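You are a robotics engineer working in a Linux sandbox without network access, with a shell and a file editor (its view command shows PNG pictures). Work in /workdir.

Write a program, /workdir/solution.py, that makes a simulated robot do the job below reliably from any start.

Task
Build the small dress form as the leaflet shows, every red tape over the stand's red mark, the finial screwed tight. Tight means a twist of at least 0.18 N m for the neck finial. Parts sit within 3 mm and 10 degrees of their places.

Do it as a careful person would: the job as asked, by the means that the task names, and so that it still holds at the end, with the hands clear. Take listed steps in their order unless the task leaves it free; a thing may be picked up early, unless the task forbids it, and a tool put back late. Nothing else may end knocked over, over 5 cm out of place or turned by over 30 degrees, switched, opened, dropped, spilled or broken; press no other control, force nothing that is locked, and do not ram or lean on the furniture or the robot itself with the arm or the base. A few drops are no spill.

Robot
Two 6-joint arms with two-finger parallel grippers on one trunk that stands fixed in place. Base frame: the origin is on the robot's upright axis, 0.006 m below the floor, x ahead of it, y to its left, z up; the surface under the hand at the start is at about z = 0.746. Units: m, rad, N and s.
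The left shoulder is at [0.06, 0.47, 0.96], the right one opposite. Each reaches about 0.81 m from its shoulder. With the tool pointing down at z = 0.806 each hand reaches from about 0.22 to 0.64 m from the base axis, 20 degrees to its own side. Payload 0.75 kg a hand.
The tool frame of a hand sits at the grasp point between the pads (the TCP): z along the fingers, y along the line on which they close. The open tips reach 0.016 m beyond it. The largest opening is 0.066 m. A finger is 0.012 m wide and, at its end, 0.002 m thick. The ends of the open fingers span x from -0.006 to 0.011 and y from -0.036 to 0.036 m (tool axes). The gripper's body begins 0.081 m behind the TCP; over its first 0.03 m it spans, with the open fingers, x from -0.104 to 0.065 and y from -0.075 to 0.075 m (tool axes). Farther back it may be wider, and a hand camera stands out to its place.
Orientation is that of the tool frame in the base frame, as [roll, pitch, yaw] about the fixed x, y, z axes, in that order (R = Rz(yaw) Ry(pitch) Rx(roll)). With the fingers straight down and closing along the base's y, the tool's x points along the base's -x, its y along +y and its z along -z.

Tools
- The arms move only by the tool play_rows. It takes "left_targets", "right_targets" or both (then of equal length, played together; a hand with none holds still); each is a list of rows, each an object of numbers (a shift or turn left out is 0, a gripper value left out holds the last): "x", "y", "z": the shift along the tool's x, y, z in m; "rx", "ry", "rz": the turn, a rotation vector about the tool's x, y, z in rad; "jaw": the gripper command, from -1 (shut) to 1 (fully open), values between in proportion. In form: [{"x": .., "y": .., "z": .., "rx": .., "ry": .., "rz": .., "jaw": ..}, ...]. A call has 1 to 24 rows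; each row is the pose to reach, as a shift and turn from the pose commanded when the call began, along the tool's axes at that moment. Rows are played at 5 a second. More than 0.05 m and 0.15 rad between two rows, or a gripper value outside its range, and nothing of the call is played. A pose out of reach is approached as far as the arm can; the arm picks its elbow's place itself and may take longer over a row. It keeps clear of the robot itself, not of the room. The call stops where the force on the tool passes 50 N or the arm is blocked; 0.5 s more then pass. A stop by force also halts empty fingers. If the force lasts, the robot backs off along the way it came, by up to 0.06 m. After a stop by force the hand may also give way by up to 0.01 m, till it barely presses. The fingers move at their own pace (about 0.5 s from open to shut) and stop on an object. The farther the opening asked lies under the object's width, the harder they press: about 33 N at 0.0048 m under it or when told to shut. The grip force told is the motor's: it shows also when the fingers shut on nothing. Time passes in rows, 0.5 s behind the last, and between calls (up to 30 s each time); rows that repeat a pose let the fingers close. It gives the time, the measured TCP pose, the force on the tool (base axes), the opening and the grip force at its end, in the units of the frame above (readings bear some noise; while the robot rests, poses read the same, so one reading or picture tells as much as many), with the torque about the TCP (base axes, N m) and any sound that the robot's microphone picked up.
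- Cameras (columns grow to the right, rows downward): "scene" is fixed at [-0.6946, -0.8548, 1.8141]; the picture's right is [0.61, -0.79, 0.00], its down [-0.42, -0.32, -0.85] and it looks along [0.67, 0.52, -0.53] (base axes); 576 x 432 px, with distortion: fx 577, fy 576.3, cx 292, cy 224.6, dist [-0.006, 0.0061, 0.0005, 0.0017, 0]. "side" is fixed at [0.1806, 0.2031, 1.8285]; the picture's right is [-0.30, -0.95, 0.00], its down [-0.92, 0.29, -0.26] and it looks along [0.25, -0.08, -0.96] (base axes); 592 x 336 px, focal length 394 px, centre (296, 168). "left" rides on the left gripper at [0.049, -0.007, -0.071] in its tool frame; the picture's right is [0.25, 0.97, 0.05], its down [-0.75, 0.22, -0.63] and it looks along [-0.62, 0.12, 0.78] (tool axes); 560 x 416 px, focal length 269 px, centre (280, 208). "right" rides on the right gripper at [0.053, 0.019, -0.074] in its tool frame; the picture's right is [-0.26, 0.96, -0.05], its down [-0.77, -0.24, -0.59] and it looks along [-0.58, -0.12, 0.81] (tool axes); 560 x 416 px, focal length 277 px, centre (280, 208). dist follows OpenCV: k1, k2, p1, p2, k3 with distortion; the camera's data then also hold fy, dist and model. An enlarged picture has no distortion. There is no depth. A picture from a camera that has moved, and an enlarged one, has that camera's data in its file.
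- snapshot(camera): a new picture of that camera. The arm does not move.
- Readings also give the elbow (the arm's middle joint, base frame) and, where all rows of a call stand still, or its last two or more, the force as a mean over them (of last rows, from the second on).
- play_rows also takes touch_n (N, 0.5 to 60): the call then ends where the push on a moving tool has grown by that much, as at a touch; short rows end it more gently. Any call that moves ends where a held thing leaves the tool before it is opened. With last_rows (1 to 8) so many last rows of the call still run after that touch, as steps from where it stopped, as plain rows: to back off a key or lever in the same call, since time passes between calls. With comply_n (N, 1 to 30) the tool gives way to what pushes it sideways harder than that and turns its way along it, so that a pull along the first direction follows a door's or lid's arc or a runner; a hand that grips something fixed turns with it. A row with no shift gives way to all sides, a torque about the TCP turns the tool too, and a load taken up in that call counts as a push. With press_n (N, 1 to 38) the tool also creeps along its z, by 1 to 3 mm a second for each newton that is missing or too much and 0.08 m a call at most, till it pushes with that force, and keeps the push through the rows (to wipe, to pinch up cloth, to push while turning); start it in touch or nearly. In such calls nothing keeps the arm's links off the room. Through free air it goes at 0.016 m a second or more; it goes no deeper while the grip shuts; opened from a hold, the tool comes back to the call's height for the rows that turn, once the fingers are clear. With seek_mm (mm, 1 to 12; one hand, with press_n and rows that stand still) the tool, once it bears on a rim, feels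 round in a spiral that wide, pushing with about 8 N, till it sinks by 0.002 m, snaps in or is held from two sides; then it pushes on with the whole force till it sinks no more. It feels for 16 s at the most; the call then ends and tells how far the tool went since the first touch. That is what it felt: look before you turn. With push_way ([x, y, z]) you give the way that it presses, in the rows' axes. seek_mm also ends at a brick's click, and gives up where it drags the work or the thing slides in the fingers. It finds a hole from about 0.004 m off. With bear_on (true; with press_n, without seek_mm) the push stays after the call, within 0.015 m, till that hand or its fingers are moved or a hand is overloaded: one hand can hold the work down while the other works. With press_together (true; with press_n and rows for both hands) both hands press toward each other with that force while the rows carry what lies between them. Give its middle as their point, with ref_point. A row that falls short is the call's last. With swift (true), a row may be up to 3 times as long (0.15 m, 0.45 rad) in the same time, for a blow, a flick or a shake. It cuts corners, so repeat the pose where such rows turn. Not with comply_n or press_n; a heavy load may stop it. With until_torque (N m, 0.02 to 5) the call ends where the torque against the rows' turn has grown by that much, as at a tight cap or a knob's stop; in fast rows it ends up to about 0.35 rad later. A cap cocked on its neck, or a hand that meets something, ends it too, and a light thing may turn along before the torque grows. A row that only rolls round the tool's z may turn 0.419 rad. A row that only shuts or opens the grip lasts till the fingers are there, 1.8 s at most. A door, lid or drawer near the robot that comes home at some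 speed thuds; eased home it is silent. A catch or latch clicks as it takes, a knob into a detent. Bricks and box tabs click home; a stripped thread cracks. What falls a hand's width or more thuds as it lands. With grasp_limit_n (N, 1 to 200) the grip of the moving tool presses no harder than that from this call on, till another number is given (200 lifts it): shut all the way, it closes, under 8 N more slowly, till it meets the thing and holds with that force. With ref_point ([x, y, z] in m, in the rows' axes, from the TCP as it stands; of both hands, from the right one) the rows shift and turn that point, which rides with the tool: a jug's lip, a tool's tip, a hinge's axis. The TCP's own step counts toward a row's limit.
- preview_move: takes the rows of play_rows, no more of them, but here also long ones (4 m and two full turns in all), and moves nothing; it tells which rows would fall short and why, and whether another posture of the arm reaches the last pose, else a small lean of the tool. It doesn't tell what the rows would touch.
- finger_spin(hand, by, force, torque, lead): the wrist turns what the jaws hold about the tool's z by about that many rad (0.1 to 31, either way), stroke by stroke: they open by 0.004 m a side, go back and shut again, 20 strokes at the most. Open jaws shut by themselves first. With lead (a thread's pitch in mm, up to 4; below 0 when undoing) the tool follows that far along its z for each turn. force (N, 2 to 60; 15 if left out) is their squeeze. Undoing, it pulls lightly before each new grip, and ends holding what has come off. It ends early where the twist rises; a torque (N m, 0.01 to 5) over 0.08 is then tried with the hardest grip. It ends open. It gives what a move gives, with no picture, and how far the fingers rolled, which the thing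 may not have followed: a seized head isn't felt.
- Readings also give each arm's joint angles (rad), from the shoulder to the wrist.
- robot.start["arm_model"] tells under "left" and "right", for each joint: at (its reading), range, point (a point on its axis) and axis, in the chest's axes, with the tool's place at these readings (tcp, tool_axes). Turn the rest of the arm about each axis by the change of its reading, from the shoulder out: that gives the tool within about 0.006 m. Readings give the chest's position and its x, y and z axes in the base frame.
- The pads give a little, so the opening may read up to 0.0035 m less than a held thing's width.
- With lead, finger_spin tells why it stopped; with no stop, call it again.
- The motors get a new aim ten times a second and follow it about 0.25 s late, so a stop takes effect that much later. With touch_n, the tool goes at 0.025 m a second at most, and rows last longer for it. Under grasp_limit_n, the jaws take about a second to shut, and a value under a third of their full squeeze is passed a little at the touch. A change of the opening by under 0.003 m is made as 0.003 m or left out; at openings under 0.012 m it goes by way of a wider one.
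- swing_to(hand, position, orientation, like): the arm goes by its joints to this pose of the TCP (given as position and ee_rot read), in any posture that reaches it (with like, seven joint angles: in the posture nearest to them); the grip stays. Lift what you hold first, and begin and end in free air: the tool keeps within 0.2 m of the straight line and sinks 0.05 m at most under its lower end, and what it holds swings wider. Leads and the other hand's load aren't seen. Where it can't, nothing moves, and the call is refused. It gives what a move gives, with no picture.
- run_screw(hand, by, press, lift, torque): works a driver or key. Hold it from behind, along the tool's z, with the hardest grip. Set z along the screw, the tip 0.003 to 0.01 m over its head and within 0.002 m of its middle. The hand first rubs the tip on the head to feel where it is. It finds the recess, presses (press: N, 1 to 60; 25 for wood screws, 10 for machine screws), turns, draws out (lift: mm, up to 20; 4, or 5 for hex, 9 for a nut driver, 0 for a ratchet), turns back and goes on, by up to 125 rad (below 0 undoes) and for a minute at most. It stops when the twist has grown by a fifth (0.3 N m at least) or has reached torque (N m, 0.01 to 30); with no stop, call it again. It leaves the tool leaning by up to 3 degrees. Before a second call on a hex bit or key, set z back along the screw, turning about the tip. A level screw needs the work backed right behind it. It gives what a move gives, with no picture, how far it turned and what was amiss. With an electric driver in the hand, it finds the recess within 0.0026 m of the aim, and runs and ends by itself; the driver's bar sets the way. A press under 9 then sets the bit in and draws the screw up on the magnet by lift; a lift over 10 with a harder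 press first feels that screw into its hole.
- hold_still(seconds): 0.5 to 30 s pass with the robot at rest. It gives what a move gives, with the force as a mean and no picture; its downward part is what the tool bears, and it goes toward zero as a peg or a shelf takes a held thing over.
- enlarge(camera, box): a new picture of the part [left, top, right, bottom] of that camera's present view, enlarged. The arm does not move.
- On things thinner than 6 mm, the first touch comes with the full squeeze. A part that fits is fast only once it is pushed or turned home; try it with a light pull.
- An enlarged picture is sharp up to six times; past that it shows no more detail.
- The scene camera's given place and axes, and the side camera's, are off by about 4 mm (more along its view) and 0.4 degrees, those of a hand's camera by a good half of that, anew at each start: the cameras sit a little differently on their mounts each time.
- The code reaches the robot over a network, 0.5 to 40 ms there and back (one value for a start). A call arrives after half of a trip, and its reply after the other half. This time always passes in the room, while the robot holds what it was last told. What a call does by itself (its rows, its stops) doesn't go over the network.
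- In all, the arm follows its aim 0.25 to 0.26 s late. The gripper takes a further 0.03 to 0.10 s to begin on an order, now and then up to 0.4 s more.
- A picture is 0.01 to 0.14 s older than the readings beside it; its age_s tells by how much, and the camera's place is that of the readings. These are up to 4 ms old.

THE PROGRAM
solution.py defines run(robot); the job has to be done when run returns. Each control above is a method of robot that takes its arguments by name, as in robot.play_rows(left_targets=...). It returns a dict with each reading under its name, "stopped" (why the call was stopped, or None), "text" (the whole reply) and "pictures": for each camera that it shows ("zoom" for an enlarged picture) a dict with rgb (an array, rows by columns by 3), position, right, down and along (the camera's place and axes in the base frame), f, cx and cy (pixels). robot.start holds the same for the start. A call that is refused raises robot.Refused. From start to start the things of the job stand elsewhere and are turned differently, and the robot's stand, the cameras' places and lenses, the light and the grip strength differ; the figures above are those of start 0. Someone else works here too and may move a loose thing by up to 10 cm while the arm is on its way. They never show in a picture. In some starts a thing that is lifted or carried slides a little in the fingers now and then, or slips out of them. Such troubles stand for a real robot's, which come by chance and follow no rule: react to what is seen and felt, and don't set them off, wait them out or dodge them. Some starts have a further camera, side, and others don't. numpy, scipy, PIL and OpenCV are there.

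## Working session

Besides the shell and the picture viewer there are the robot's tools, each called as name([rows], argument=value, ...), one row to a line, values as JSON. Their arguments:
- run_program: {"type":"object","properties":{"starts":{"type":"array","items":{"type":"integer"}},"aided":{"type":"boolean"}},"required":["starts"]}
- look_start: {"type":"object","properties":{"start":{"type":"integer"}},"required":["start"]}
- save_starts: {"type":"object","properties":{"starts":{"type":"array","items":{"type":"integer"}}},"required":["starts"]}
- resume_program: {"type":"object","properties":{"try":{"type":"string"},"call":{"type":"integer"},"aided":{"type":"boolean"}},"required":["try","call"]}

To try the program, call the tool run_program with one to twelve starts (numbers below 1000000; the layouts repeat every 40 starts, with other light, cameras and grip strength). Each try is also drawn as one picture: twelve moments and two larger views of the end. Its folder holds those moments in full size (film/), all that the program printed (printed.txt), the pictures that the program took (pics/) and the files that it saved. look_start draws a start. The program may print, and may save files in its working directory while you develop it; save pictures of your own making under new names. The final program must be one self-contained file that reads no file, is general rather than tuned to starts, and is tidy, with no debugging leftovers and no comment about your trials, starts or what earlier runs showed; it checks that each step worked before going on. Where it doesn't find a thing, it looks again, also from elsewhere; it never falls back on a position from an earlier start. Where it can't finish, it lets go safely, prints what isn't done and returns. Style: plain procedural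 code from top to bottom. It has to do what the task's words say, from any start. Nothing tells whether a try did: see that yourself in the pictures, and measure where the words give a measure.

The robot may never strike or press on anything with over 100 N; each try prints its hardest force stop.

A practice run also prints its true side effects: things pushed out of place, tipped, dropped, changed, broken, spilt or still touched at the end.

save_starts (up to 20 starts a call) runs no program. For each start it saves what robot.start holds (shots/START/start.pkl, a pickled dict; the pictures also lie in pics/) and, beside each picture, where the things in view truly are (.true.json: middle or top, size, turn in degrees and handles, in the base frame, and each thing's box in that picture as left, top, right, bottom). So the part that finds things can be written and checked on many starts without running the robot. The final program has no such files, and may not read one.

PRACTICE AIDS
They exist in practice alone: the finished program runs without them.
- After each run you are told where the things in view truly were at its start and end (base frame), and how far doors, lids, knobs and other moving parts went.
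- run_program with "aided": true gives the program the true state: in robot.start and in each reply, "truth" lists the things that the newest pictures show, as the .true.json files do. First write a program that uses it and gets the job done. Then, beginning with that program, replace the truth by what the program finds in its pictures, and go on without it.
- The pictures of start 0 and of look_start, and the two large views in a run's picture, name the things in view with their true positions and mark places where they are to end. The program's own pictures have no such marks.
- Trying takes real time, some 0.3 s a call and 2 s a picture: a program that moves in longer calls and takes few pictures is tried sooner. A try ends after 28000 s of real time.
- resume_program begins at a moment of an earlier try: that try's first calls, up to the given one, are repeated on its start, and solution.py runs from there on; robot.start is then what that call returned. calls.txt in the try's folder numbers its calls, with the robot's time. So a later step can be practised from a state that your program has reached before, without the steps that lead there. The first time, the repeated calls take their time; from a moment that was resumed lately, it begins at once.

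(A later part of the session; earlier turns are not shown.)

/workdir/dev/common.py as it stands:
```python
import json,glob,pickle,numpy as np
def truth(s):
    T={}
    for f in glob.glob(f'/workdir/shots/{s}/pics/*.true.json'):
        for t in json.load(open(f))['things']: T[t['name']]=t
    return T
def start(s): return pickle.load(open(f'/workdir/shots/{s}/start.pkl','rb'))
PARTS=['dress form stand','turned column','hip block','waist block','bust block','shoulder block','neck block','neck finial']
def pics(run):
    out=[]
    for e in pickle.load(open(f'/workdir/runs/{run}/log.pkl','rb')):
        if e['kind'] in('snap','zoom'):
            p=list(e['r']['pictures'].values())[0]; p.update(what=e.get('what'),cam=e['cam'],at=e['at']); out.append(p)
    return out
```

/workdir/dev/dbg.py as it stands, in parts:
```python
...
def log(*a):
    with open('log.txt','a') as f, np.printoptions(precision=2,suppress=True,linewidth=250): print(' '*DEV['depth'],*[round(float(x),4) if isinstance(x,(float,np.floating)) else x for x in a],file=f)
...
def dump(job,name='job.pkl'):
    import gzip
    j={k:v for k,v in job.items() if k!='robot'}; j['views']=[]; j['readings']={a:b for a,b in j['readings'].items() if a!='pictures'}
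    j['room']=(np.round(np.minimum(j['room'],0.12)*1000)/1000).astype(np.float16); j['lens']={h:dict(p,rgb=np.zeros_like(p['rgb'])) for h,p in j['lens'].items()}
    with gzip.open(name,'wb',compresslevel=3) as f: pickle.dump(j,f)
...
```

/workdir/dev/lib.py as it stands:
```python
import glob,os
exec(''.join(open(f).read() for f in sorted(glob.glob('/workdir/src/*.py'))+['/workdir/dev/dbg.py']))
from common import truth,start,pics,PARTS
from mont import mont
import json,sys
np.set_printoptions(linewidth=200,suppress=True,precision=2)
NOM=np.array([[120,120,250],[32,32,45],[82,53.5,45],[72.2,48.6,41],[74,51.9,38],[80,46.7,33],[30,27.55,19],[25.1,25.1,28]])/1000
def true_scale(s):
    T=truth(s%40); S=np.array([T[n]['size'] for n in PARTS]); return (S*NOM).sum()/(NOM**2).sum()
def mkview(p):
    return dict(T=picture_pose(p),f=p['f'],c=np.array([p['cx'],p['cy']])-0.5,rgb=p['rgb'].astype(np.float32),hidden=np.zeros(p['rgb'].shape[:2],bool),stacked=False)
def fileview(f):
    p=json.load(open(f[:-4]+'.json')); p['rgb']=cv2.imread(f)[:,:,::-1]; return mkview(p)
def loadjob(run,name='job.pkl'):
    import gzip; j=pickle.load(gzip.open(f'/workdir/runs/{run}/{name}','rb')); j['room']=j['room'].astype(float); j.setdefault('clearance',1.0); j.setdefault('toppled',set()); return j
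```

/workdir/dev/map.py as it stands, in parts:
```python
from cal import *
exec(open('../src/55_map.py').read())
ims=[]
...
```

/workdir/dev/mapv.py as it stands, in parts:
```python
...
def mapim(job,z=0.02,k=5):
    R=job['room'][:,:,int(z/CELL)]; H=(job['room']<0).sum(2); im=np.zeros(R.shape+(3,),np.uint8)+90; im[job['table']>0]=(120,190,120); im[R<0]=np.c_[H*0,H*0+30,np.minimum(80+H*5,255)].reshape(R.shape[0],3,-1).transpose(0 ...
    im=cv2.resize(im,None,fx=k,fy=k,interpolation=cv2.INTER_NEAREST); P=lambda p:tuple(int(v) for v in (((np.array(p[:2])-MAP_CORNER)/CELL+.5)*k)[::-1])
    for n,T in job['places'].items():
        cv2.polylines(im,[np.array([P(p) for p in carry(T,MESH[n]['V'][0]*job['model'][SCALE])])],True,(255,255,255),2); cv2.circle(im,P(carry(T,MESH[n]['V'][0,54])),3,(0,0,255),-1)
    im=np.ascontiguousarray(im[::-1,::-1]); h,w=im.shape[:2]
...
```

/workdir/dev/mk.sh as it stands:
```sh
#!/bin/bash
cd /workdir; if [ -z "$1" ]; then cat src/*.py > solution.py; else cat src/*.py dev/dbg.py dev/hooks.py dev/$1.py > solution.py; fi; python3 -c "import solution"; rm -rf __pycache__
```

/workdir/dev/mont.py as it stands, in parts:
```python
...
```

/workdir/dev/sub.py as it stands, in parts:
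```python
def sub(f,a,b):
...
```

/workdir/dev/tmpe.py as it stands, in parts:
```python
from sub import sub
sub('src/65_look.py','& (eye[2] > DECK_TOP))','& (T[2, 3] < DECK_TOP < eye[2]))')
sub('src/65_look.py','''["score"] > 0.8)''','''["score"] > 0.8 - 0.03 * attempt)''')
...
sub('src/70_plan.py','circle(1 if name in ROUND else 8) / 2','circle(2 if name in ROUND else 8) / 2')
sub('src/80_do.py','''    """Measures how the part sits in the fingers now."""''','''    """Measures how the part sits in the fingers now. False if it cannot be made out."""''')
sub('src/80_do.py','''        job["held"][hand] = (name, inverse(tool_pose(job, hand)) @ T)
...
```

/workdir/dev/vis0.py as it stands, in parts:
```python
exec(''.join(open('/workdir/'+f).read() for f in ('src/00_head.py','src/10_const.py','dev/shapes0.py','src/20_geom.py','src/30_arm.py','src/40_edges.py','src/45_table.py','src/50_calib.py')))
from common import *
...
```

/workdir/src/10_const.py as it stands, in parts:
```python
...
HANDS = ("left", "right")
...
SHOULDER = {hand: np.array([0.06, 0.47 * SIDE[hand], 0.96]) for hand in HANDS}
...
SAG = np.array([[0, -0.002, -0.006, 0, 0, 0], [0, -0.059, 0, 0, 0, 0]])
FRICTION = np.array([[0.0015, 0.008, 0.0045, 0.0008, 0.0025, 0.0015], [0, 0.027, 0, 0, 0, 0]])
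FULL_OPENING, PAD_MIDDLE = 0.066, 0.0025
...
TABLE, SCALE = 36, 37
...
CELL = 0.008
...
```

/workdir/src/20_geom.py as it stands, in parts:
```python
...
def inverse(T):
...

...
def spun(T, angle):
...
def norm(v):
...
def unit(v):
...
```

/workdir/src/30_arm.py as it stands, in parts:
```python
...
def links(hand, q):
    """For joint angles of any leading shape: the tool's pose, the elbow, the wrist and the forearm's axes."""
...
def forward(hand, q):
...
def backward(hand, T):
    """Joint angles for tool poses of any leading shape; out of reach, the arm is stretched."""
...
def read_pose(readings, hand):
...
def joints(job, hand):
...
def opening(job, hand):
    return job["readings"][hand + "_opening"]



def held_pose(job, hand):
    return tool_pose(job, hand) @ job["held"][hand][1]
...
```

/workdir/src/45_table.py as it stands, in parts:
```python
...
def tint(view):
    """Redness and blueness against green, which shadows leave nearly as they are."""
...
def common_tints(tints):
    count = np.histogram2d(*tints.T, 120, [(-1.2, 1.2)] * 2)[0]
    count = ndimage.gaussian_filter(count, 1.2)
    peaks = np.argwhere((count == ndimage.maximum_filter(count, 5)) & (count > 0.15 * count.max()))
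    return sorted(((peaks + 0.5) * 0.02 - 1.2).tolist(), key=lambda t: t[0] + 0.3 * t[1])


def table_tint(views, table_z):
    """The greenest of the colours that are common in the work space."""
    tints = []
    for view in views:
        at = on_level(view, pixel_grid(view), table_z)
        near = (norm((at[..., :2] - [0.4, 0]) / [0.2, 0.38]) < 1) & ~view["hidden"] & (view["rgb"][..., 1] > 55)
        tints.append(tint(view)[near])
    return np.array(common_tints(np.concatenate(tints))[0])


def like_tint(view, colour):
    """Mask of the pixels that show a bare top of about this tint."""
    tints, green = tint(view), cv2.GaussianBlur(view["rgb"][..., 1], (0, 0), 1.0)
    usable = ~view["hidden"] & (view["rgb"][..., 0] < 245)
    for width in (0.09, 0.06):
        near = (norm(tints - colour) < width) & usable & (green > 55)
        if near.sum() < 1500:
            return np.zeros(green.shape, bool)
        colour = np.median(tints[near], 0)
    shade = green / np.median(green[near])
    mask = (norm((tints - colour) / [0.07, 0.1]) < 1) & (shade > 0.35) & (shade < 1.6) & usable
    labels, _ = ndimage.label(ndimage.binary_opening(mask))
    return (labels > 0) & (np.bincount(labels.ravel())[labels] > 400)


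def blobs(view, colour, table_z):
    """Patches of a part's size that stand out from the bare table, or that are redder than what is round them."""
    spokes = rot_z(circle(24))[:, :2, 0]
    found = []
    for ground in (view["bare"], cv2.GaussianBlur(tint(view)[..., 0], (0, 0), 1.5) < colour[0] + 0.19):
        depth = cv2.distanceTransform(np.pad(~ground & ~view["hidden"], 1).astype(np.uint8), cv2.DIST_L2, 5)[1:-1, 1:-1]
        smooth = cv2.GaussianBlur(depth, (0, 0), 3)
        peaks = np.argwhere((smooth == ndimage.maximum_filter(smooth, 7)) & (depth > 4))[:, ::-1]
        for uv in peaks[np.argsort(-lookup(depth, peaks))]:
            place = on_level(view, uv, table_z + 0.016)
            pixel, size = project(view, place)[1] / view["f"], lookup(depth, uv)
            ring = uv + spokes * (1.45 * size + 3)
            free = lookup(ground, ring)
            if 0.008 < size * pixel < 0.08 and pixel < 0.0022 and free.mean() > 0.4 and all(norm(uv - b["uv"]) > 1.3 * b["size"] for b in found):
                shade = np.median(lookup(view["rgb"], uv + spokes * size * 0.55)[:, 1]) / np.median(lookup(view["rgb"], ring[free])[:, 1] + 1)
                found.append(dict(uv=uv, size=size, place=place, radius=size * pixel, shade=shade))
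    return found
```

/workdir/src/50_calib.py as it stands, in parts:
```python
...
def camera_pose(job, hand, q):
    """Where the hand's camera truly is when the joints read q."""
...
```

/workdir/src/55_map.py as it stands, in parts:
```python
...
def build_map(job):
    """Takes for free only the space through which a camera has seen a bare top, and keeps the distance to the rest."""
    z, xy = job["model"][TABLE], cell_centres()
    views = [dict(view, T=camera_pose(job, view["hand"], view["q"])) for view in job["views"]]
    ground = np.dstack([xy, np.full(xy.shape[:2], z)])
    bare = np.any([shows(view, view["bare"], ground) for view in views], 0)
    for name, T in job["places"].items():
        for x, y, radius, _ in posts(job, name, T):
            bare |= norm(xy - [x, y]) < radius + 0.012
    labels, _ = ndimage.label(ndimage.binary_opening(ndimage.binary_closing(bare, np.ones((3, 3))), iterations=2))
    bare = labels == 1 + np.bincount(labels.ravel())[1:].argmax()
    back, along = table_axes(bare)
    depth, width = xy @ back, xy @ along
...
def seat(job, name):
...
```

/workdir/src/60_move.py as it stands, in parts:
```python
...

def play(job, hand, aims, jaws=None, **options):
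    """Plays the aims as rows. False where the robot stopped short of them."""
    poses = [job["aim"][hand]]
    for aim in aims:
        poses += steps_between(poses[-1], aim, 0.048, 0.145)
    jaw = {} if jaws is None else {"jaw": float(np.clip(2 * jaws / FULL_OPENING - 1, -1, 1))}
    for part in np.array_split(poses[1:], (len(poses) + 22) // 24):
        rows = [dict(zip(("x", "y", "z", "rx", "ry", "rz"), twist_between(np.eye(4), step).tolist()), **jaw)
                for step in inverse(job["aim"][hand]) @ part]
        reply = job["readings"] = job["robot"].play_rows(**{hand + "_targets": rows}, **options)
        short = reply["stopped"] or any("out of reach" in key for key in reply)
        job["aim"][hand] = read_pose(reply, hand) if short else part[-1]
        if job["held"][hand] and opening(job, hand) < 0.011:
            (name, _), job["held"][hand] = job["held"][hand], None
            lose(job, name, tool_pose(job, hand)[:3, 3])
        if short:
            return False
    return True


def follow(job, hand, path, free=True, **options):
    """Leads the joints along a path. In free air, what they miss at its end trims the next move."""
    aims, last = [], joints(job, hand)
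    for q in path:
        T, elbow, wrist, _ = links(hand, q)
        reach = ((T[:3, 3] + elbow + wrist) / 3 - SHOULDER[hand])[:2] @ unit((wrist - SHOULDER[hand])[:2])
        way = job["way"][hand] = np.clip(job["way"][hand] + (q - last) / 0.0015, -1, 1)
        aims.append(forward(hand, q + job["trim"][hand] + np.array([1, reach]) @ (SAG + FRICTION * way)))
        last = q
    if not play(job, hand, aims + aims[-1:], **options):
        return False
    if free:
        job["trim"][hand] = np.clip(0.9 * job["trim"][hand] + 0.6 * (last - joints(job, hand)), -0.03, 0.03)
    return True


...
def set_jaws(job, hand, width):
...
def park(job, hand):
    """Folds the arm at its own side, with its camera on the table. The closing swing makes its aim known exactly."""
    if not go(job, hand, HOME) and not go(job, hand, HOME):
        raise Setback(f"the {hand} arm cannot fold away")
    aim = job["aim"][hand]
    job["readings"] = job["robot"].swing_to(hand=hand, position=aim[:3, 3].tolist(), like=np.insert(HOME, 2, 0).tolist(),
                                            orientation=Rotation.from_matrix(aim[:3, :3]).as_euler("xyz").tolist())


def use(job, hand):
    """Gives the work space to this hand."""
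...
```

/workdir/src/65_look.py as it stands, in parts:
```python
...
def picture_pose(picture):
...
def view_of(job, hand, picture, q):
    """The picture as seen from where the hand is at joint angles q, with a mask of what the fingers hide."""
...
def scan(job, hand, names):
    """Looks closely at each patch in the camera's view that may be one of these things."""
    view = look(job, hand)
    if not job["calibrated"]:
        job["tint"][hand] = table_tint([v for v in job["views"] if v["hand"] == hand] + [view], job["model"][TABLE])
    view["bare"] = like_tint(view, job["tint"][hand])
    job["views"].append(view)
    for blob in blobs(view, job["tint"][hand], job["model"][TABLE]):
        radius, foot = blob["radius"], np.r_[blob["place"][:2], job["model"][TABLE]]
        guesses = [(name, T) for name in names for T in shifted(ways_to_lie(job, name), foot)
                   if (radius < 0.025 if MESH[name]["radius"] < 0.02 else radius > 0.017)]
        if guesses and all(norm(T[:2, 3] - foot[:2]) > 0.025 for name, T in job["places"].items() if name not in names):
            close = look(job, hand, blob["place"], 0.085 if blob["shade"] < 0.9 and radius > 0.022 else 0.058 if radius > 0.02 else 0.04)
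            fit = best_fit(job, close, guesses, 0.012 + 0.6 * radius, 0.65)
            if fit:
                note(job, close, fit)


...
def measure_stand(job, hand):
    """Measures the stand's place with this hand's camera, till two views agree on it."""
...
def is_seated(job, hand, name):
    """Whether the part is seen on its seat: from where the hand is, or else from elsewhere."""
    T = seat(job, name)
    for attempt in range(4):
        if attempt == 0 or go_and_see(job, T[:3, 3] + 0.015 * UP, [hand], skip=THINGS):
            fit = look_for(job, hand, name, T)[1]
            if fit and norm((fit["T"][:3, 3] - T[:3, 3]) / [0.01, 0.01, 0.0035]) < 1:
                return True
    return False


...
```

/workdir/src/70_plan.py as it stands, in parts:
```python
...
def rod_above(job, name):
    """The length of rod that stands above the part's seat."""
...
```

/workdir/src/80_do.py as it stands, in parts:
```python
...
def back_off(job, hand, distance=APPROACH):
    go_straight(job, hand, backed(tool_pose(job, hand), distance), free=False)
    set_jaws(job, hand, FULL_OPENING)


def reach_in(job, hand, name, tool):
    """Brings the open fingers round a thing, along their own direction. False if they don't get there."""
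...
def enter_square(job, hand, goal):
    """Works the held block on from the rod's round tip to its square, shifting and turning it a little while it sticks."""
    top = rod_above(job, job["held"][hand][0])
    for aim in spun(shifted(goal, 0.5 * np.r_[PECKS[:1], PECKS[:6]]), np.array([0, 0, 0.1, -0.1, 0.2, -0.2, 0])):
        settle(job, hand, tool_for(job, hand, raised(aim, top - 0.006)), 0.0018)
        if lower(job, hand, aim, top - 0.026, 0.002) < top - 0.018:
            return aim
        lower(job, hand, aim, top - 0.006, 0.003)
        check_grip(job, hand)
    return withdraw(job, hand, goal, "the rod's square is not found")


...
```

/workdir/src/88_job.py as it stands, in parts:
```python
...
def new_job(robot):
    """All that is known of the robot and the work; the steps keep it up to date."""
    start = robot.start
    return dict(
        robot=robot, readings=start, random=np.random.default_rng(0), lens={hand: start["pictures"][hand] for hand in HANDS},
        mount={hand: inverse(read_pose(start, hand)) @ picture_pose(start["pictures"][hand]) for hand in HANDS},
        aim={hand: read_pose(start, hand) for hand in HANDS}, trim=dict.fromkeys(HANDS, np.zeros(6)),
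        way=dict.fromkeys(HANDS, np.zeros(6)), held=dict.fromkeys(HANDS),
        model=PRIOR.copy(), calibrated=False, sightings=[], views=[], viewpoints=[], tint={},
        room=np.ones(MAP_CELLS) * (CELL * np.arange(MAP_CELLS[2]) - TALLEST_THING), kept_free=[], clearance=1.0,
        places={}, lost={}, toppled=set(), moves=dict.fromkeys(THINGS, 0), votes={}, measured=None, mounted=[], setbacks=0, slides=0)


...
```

```bash
cd /workdir/dev; cat > sv.py <<'E'
from lib import *
def views(r):
    """survey views of a run, rebuilt"""
    j=loadjob(r,'job0.pkl'); V=[]
    n0=min([int(l.split('call ')[1].split()[0]) for l in open(f'../runs/{r}/log.txt') if l.startswith(' > ') and l.split()[1] not in('clear_hands','survey')]+[999])
    L=[l for l in open(f'../runs/{r}/calls.txt') if 'snapshot' in l and int(l.split()[0])<=n0]
    F=[f for f in sorted(glob.glob(f'../runs/{r}/pics/*_left.png')+glob.glob(f'../runs/{r}/pics/*_right.png')) if not os.path.basename(f).startswith('000')][:len(L)]
    for f in F:
        p=json.load(open(f[:-4]+'.json')); p['rgb']=cv2.imread(f)[:,:,::-1]; h='left' if 'left' in os.path.basename(f) else 'right'
        j['readings'][h+'_opening']=0.066
        V.append(view_of(j,h,p,backward(h,picture_pose(p)@inverse(j['mount'][h]))))
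    return j,V
if __name__=='__main__':
    j,V=views(sys.argv[1]); I=[]
    for v in V[:12]:
        m=like_tint(v,j['tint'][v['hand']]); im=v['rgb'][:,:,::-1].astype(np.uint8).copy(); e=m^ndimage.binary_erosion(m,iterations=2); im[e]=(0,0,255); I.append(cv2.resize(im,(336,250)))
        print(v['hand'],m.sum(),*((np.median(tint(v)[m],0),np.percentile(v['rgb'][...,1][m],[5,25,50,75,95])) if m.any() else ()))
    cv2.imwrite('m.png',np.vstack([np.hstack(I[i:i+4]) for i in (0,4,8)]))
E
python3 sv.py 041_start98
```

```text
left 7946 [-0.04 -0.12] [ 46.  61.  69.  83. 101.]
left 13139 [-0.11 -0.14] [189.9 217.  224.  227.  230. ]
left 31143 [-0.11 -0.14] [134. 199. 219. 226. 233.]
left 44576 [-0.1  -0.13] [192. 239. 253. 255. 255.]
left 43649 [-0.11 -0.14] [132. 164. 175. 183. 193.]
left 16251 [-0.11 -0.13] [178. 218. 234. 251. 255.]
right 60661 [-0.16 -0.16] [112. 148. 158. 163. 170.]
right 54908 [-0.16 -0.17] [118. 132. 153. 163. 168.]
right 53436 [-0.16 -0.16] [ 91. 131. 143. 149. 153.]
right 64281 [-0.16 -0.16] [110. 150. 168. 172. 176.]
right 49749 [-0.16 -0.16] [102. 132. 152. 157. 161.]
right 65013 [-0.16 -0.16] [113. 147. 164. 181. 188.]
```

View /workdir/dev/m.png

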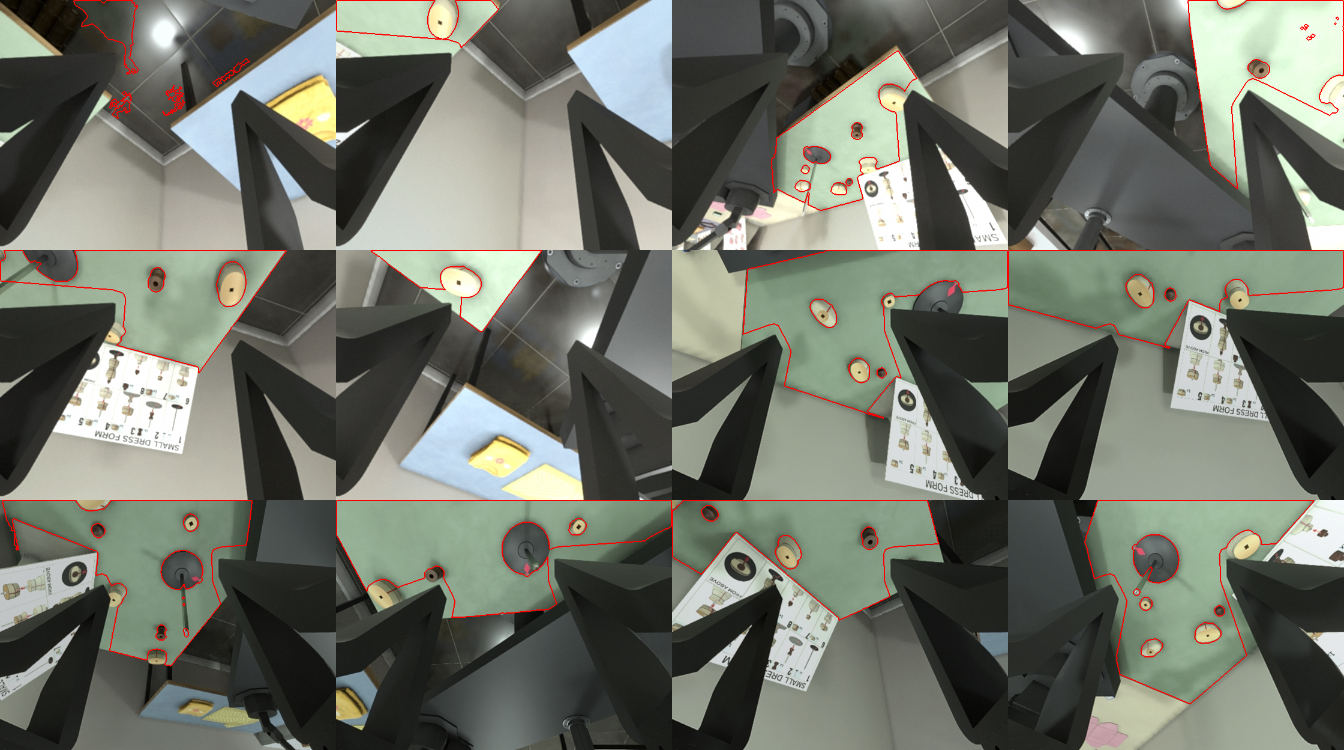

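```bash
cd /workdir/dev; cat > q.py <<'E'
from sv import *
A=[]
for d in sorted(glob.glob('../runs/0[34]*/job0.pkl')):
    r=d.split('/')[2]
    if r[:3] not in('030','031','035','039','040','041'): continue
    j,V=views(r)
    for k,v in enumerate(V):
        m=like_tint(v,j['tint'][v['hand']])
        if m.any(): A.append((r,k,m.sum(),*(np.median(tint(v)[m],0)-j['tint'][v['hand']]),np.median(v['rgb'][...,1][m])))
pickle.dump(A,open('tints.pkl','wb'))
print(len(A))
for a in sorted(A,key=lambda a:a[5])[:10]: print(a[:3],np.array(a[3:]))
print()
for a in sorted(A,key=lambda a:-np.hypot(a[3],a[4]))[:10]: print(a[:3],np.array(a[3:]))
E
python3 q.py
```

```text
553
('030_start18', 0, np.int64(5172)) [ 0.04  0.02 62.  ]
('039_start18', 0, np.int64(5165)) [ 0.04  0.02 62.  ]
('041_start98', 0, np.int64(7946)) [ 0.07  0.01 69.  ]
('035_start45', 2, np.int64(50243)) [  0.    -0.01 111.  ]
('031_start29', 11, np.int64(63890)) [ -0.01  -0.01 114.  ]
('035_start45', 4, np.int64(54186)) [ -0.    -0.01 114.  ]
('031_start29', 4, np.int64(45472)) [  0.    -0.02 116.  ]
('030_start10', 0, np.int64(37555)) [  0.01   0.   117.  ]
('030_start12', 10, np.int64(78413)) [ -0.01  -0.02 117.  ]
('035_start45', 3, np.int64(76773)) [  0.    -0.01 117.  ]

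('040_start58', 0, np.int64(32657)) [  0.09   0.1  139.  ]
('041_start98', 0, np.int64(7946)) [ 0.07  0.01 69.  ]
('039_start18', 0, np.int64(5165)) [ 0.04  0.02 62.  ]
('030_start18', 0, np.int64(5172)) [ 0.04  0.02 62.  ]
('031_start26', 5, np.int64(68034)) [  0.01   0.03 147.  ]
('030_start19', 5, np.int64(49153)) [  0.02   0.02 214.  ]
('035_start40', 5, np.int64(77975)) [  0.01   0.03 171.  ]
('031_start31', 10, np.int64(80994)) [ -0.02  -0.02 131.  ]
('030_start14', 10, np.int64(68148)) [  0.    -0.03 132.  ]
('030_start19', 3, np.int64(77070)) [  0.01   0.02 189.  ]
```

```bash
cd /workdir; cp -r src dev/src_bak5; cat > dev/q.py <<'E'
import sys; sys.path.insert(0,'/workdir/dev')
from sub import sub
sub('src/45_table.py','''    usable = ~view["hidden"] & (view["rgb"][..., 0] < 245)
    for width in (0.09, 0.06):
        near = (norm(tints - colour) < width) & usable & (green > 55)
        if near.sum() < 1500:
            return np.zeros(green.shape, bool)
        colour = np.median(tints[near], 0)
    shade = green / np.median(green[near])
    mask = (norm((tints - colour) / [0.07, 0.1]) < 1)''','''    usable, seen = ~view["hidden"] & (view["rgb"][..., 0] < 245), colour
    for width in (0.09, 0.06):
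        near = (norm(tints - seen) < width) & usable & (green > 55)
        seen = np.median(tints[near], 0) if near.sum() > 1500 else np.full(2, np.inf)
        if norm(seen - colour) > 0.055 or np.median(green[near]) < 80:
            return np.zeros(green.shape, bool)
    shade = green / np.median(green[near])
    mask = (norm((tints - seen) / [0.07, 0.1]) < 1)''')
sub('src/45_table.py','(count > 0.15 * count.max())','(count >= 0.15 * count.max())')
sub('src/45_table.py','& ~view["hidden"] & (view["rgb"][..., 1] > 55)','& ~view["hidden"] & (view["rgb"][..., 1] > 70)')
sub('src/45_table.py','for ground in (view["bare"], cv2','for ground in (like_tint(view, colour), cv2')
sub('src/65_look.py','''    view["bare"] = like_tint(view, job["tint"][hand])
''','')
sub('src/55_map.py','''    views = [dict(view, T=camera_pose(job, view["hand"], view["q"])) for view in job["views"]]
''','''    views = [dict(view, T=camera_pose(job, view["hand"], view["q"]), bare=like_tint(view, job["tint"][view["hand"]]))
             for view in job["views"]]
''')
sub('src/60_move.py','''def play(job, hand, aims''','''def aim_for(job, hand, q):
    """The aim under which the soft joints come to rest at q."""
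    T, elbow, wrist, _ = links(hand, q)
    reach = ((T[:3, 3] + elbow + wrist) / 3 - SHOULDER[hand])[:2] @ unit((wrist - SHOULDER[hand])[:2])
    return forward(hand, q + job["trim"][hand] + np.array([1, reach]) @ (SAG + FRICTION * job["way"][hand]))


def play(job, hand, aims''')
sub('src/60_move.py','''        short = reply["stopped"] or any("out of reach" in key for key in reply)
        job["aim"][hand] = read_pose(reply, hand) if short else part[-1]
''','''        job["aim"][hand] = read_pose(reply, hand) if reply["stopped"] else part[-1]
        short = not reply["stopped"] and any("out of reach" in key for key in reply)
        if short:
            job["aim"][hand], job["aim_is_exact"][hand] = aim_for(job, hand, joints(job, hand)), False
''')
sub('src/60_move.py','''        if short:
            return False
    return True''','''        if short or reply["stopped"]:
            return False
    return True''')
sub('src/60_move.py','''        T, elbow, wrist, _ = links(hand, q)
        reach = ((T[:3, 3] + elbow + wrist) / 3 - SHOULDER[hand])[:2] @ unit((wrist - SHOULDER[hand])[:2])
        way = job["way"][hand] = np.clip(job["way"][hand] + (q - last) / 0.0015, -1, 1)
        aims.append(forward(hand, q + job["trim"][hand] + np.array([1, reach]) @ (SAG + FRICTION * way)))
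''','''        job["way"][hand] = np.clip(job["way"][hand] + (q - last) / 0.0015, -1, 1)
        aims.append(aim_for(job, hand, q))
''')
sub('src/60_move.py','''.as_euler("xyz").tolist())
''','''.as_euler("xyz").tolist())
    if not job["aim_is_exact"][hand]:
        job["trim"][hand], job["aim_is_exact"][hand] = np.zeros(6), True
''')
sub('src/88_job.py','''        way=dict.fromkeys(HANDS, np.zeros(6)), held''','''        aim_is_exact=dict.fromkeys(HANDS, False), way=dict.fromkeys(HANDS, np.zeros(6)), held''')
sub('src/88_job.py','''                    set_jaws(job, hand, FULL_OPENING)
''','''                    set_jaws(job, hand, FULL_OPENING)
                if not job["aim_is_exact"][hand]:
                    park(job, hand)
''')
sub('src/65_look.py','''    """Whether the part is seen on its seat: from where the hand is, or else from elsewhere."""
    T = seat(job, name)
    for attempt in range(4):
        if''','''    """Whether the part is seen on its seat: from where the hand is, or else from elsewhere. The stand may have crept."""
    for attempt in range(5):
        if attempt == 2:
            measure_stand(job, hand)
        T = seat(job, name)
        if''')
sub('src/80_do.py','''    top = rod_above(job, job["held"][hand][0])
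    for aim in spun(''','''    top, trim = rod_above(job, job["held"][hand][0]), job["trim"][hand]
    for aim in spun(''')
sub('src/80_do.py','''top - 0.006)), 0.0018)
''','''top - 0.006)), 0.0018)
        job["trim"][hand] = trim + np.clip(job["trim"][hand] - trim, -0.004, 0.004)
''')
sub('src/30_arm.py','''_opening"]



def''','''_opening"]


def''')
E
python3 dev/q.py; sed -i "s/'hardest press'//" dev/dbg.py; grep -n "ODD" -B3 -A1 dev/dbg.py
```

```text
12-            DEV['n']+=1; r=getattr(s.r,k)(**kw); DEV['fresh']={t['name'] for t in r.get('truth') or []}
13-            DEV['T'].update({t['name']:t for t in r.get('truth') or []})
14-            odd={a:v for a,v in r.items() if not a.startswith(('left_','right_','chest')) and 'allow' not in a and a not in('time_s','text','pictures','truth','stops so far') and v is not None}
15:            if odd and k not in('snapshot','enlarge'): log('ODD',DEV['n'],k,odd)
16-            return r
```

```bash
cd /workdir; sed -i "s/'truth','stops so far')/'truth','stops so far') and not a.startswith('hardest')/" dev/dbg.py; sed -i "s/j.setdefault('toppled',set());/j.setdefault('toppled',set()); j.setdefault('aim_is_exact',dict(left=True,right=True));/" dev/lib.py; dev/mk.sh t10; cd dev; cat > q.py <<'E'
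from sv import *
from mapv import mapim
I=[]
for r in ('041_start98','040_start58','030_start10'):
    j,V=views(r); j['views']=V
    for h in HANDS: j['tint'][h]=table_tint([v for v in V if v['hand']==h][:1],j['model'][TABLE]); print(j['tint'][h]); j['tint'][h]=table_tint([v for v in V if v['hand']==h][:6],j['model'][TABLE])
    build_map(j); print((j['table']>0).sum()*CELL**2,j['tint']); I.append(mapim(j,k=3))
cv2.imwrite('m.png',np.hstack(I))
E
python3 q.py
```

```text
[-0.11 -0.13]
[-0.15 -0.15]
0.39712 {'left': array([-0.11, -0.13]), 'right': array([-0.15, -0.15])}
[-0.01 -0.17]
[-0.05 -0.23]
0.392256 {'left': array([-0.01, -0.17]), 'right': array([-0.05, -0.23])}
[-0.07 -0.11]
[-0.11 -0.19]
0.38079999999999997 {'left': array([-0.07, -0.11]), 'right': array([-0.11, -0.19])}
```

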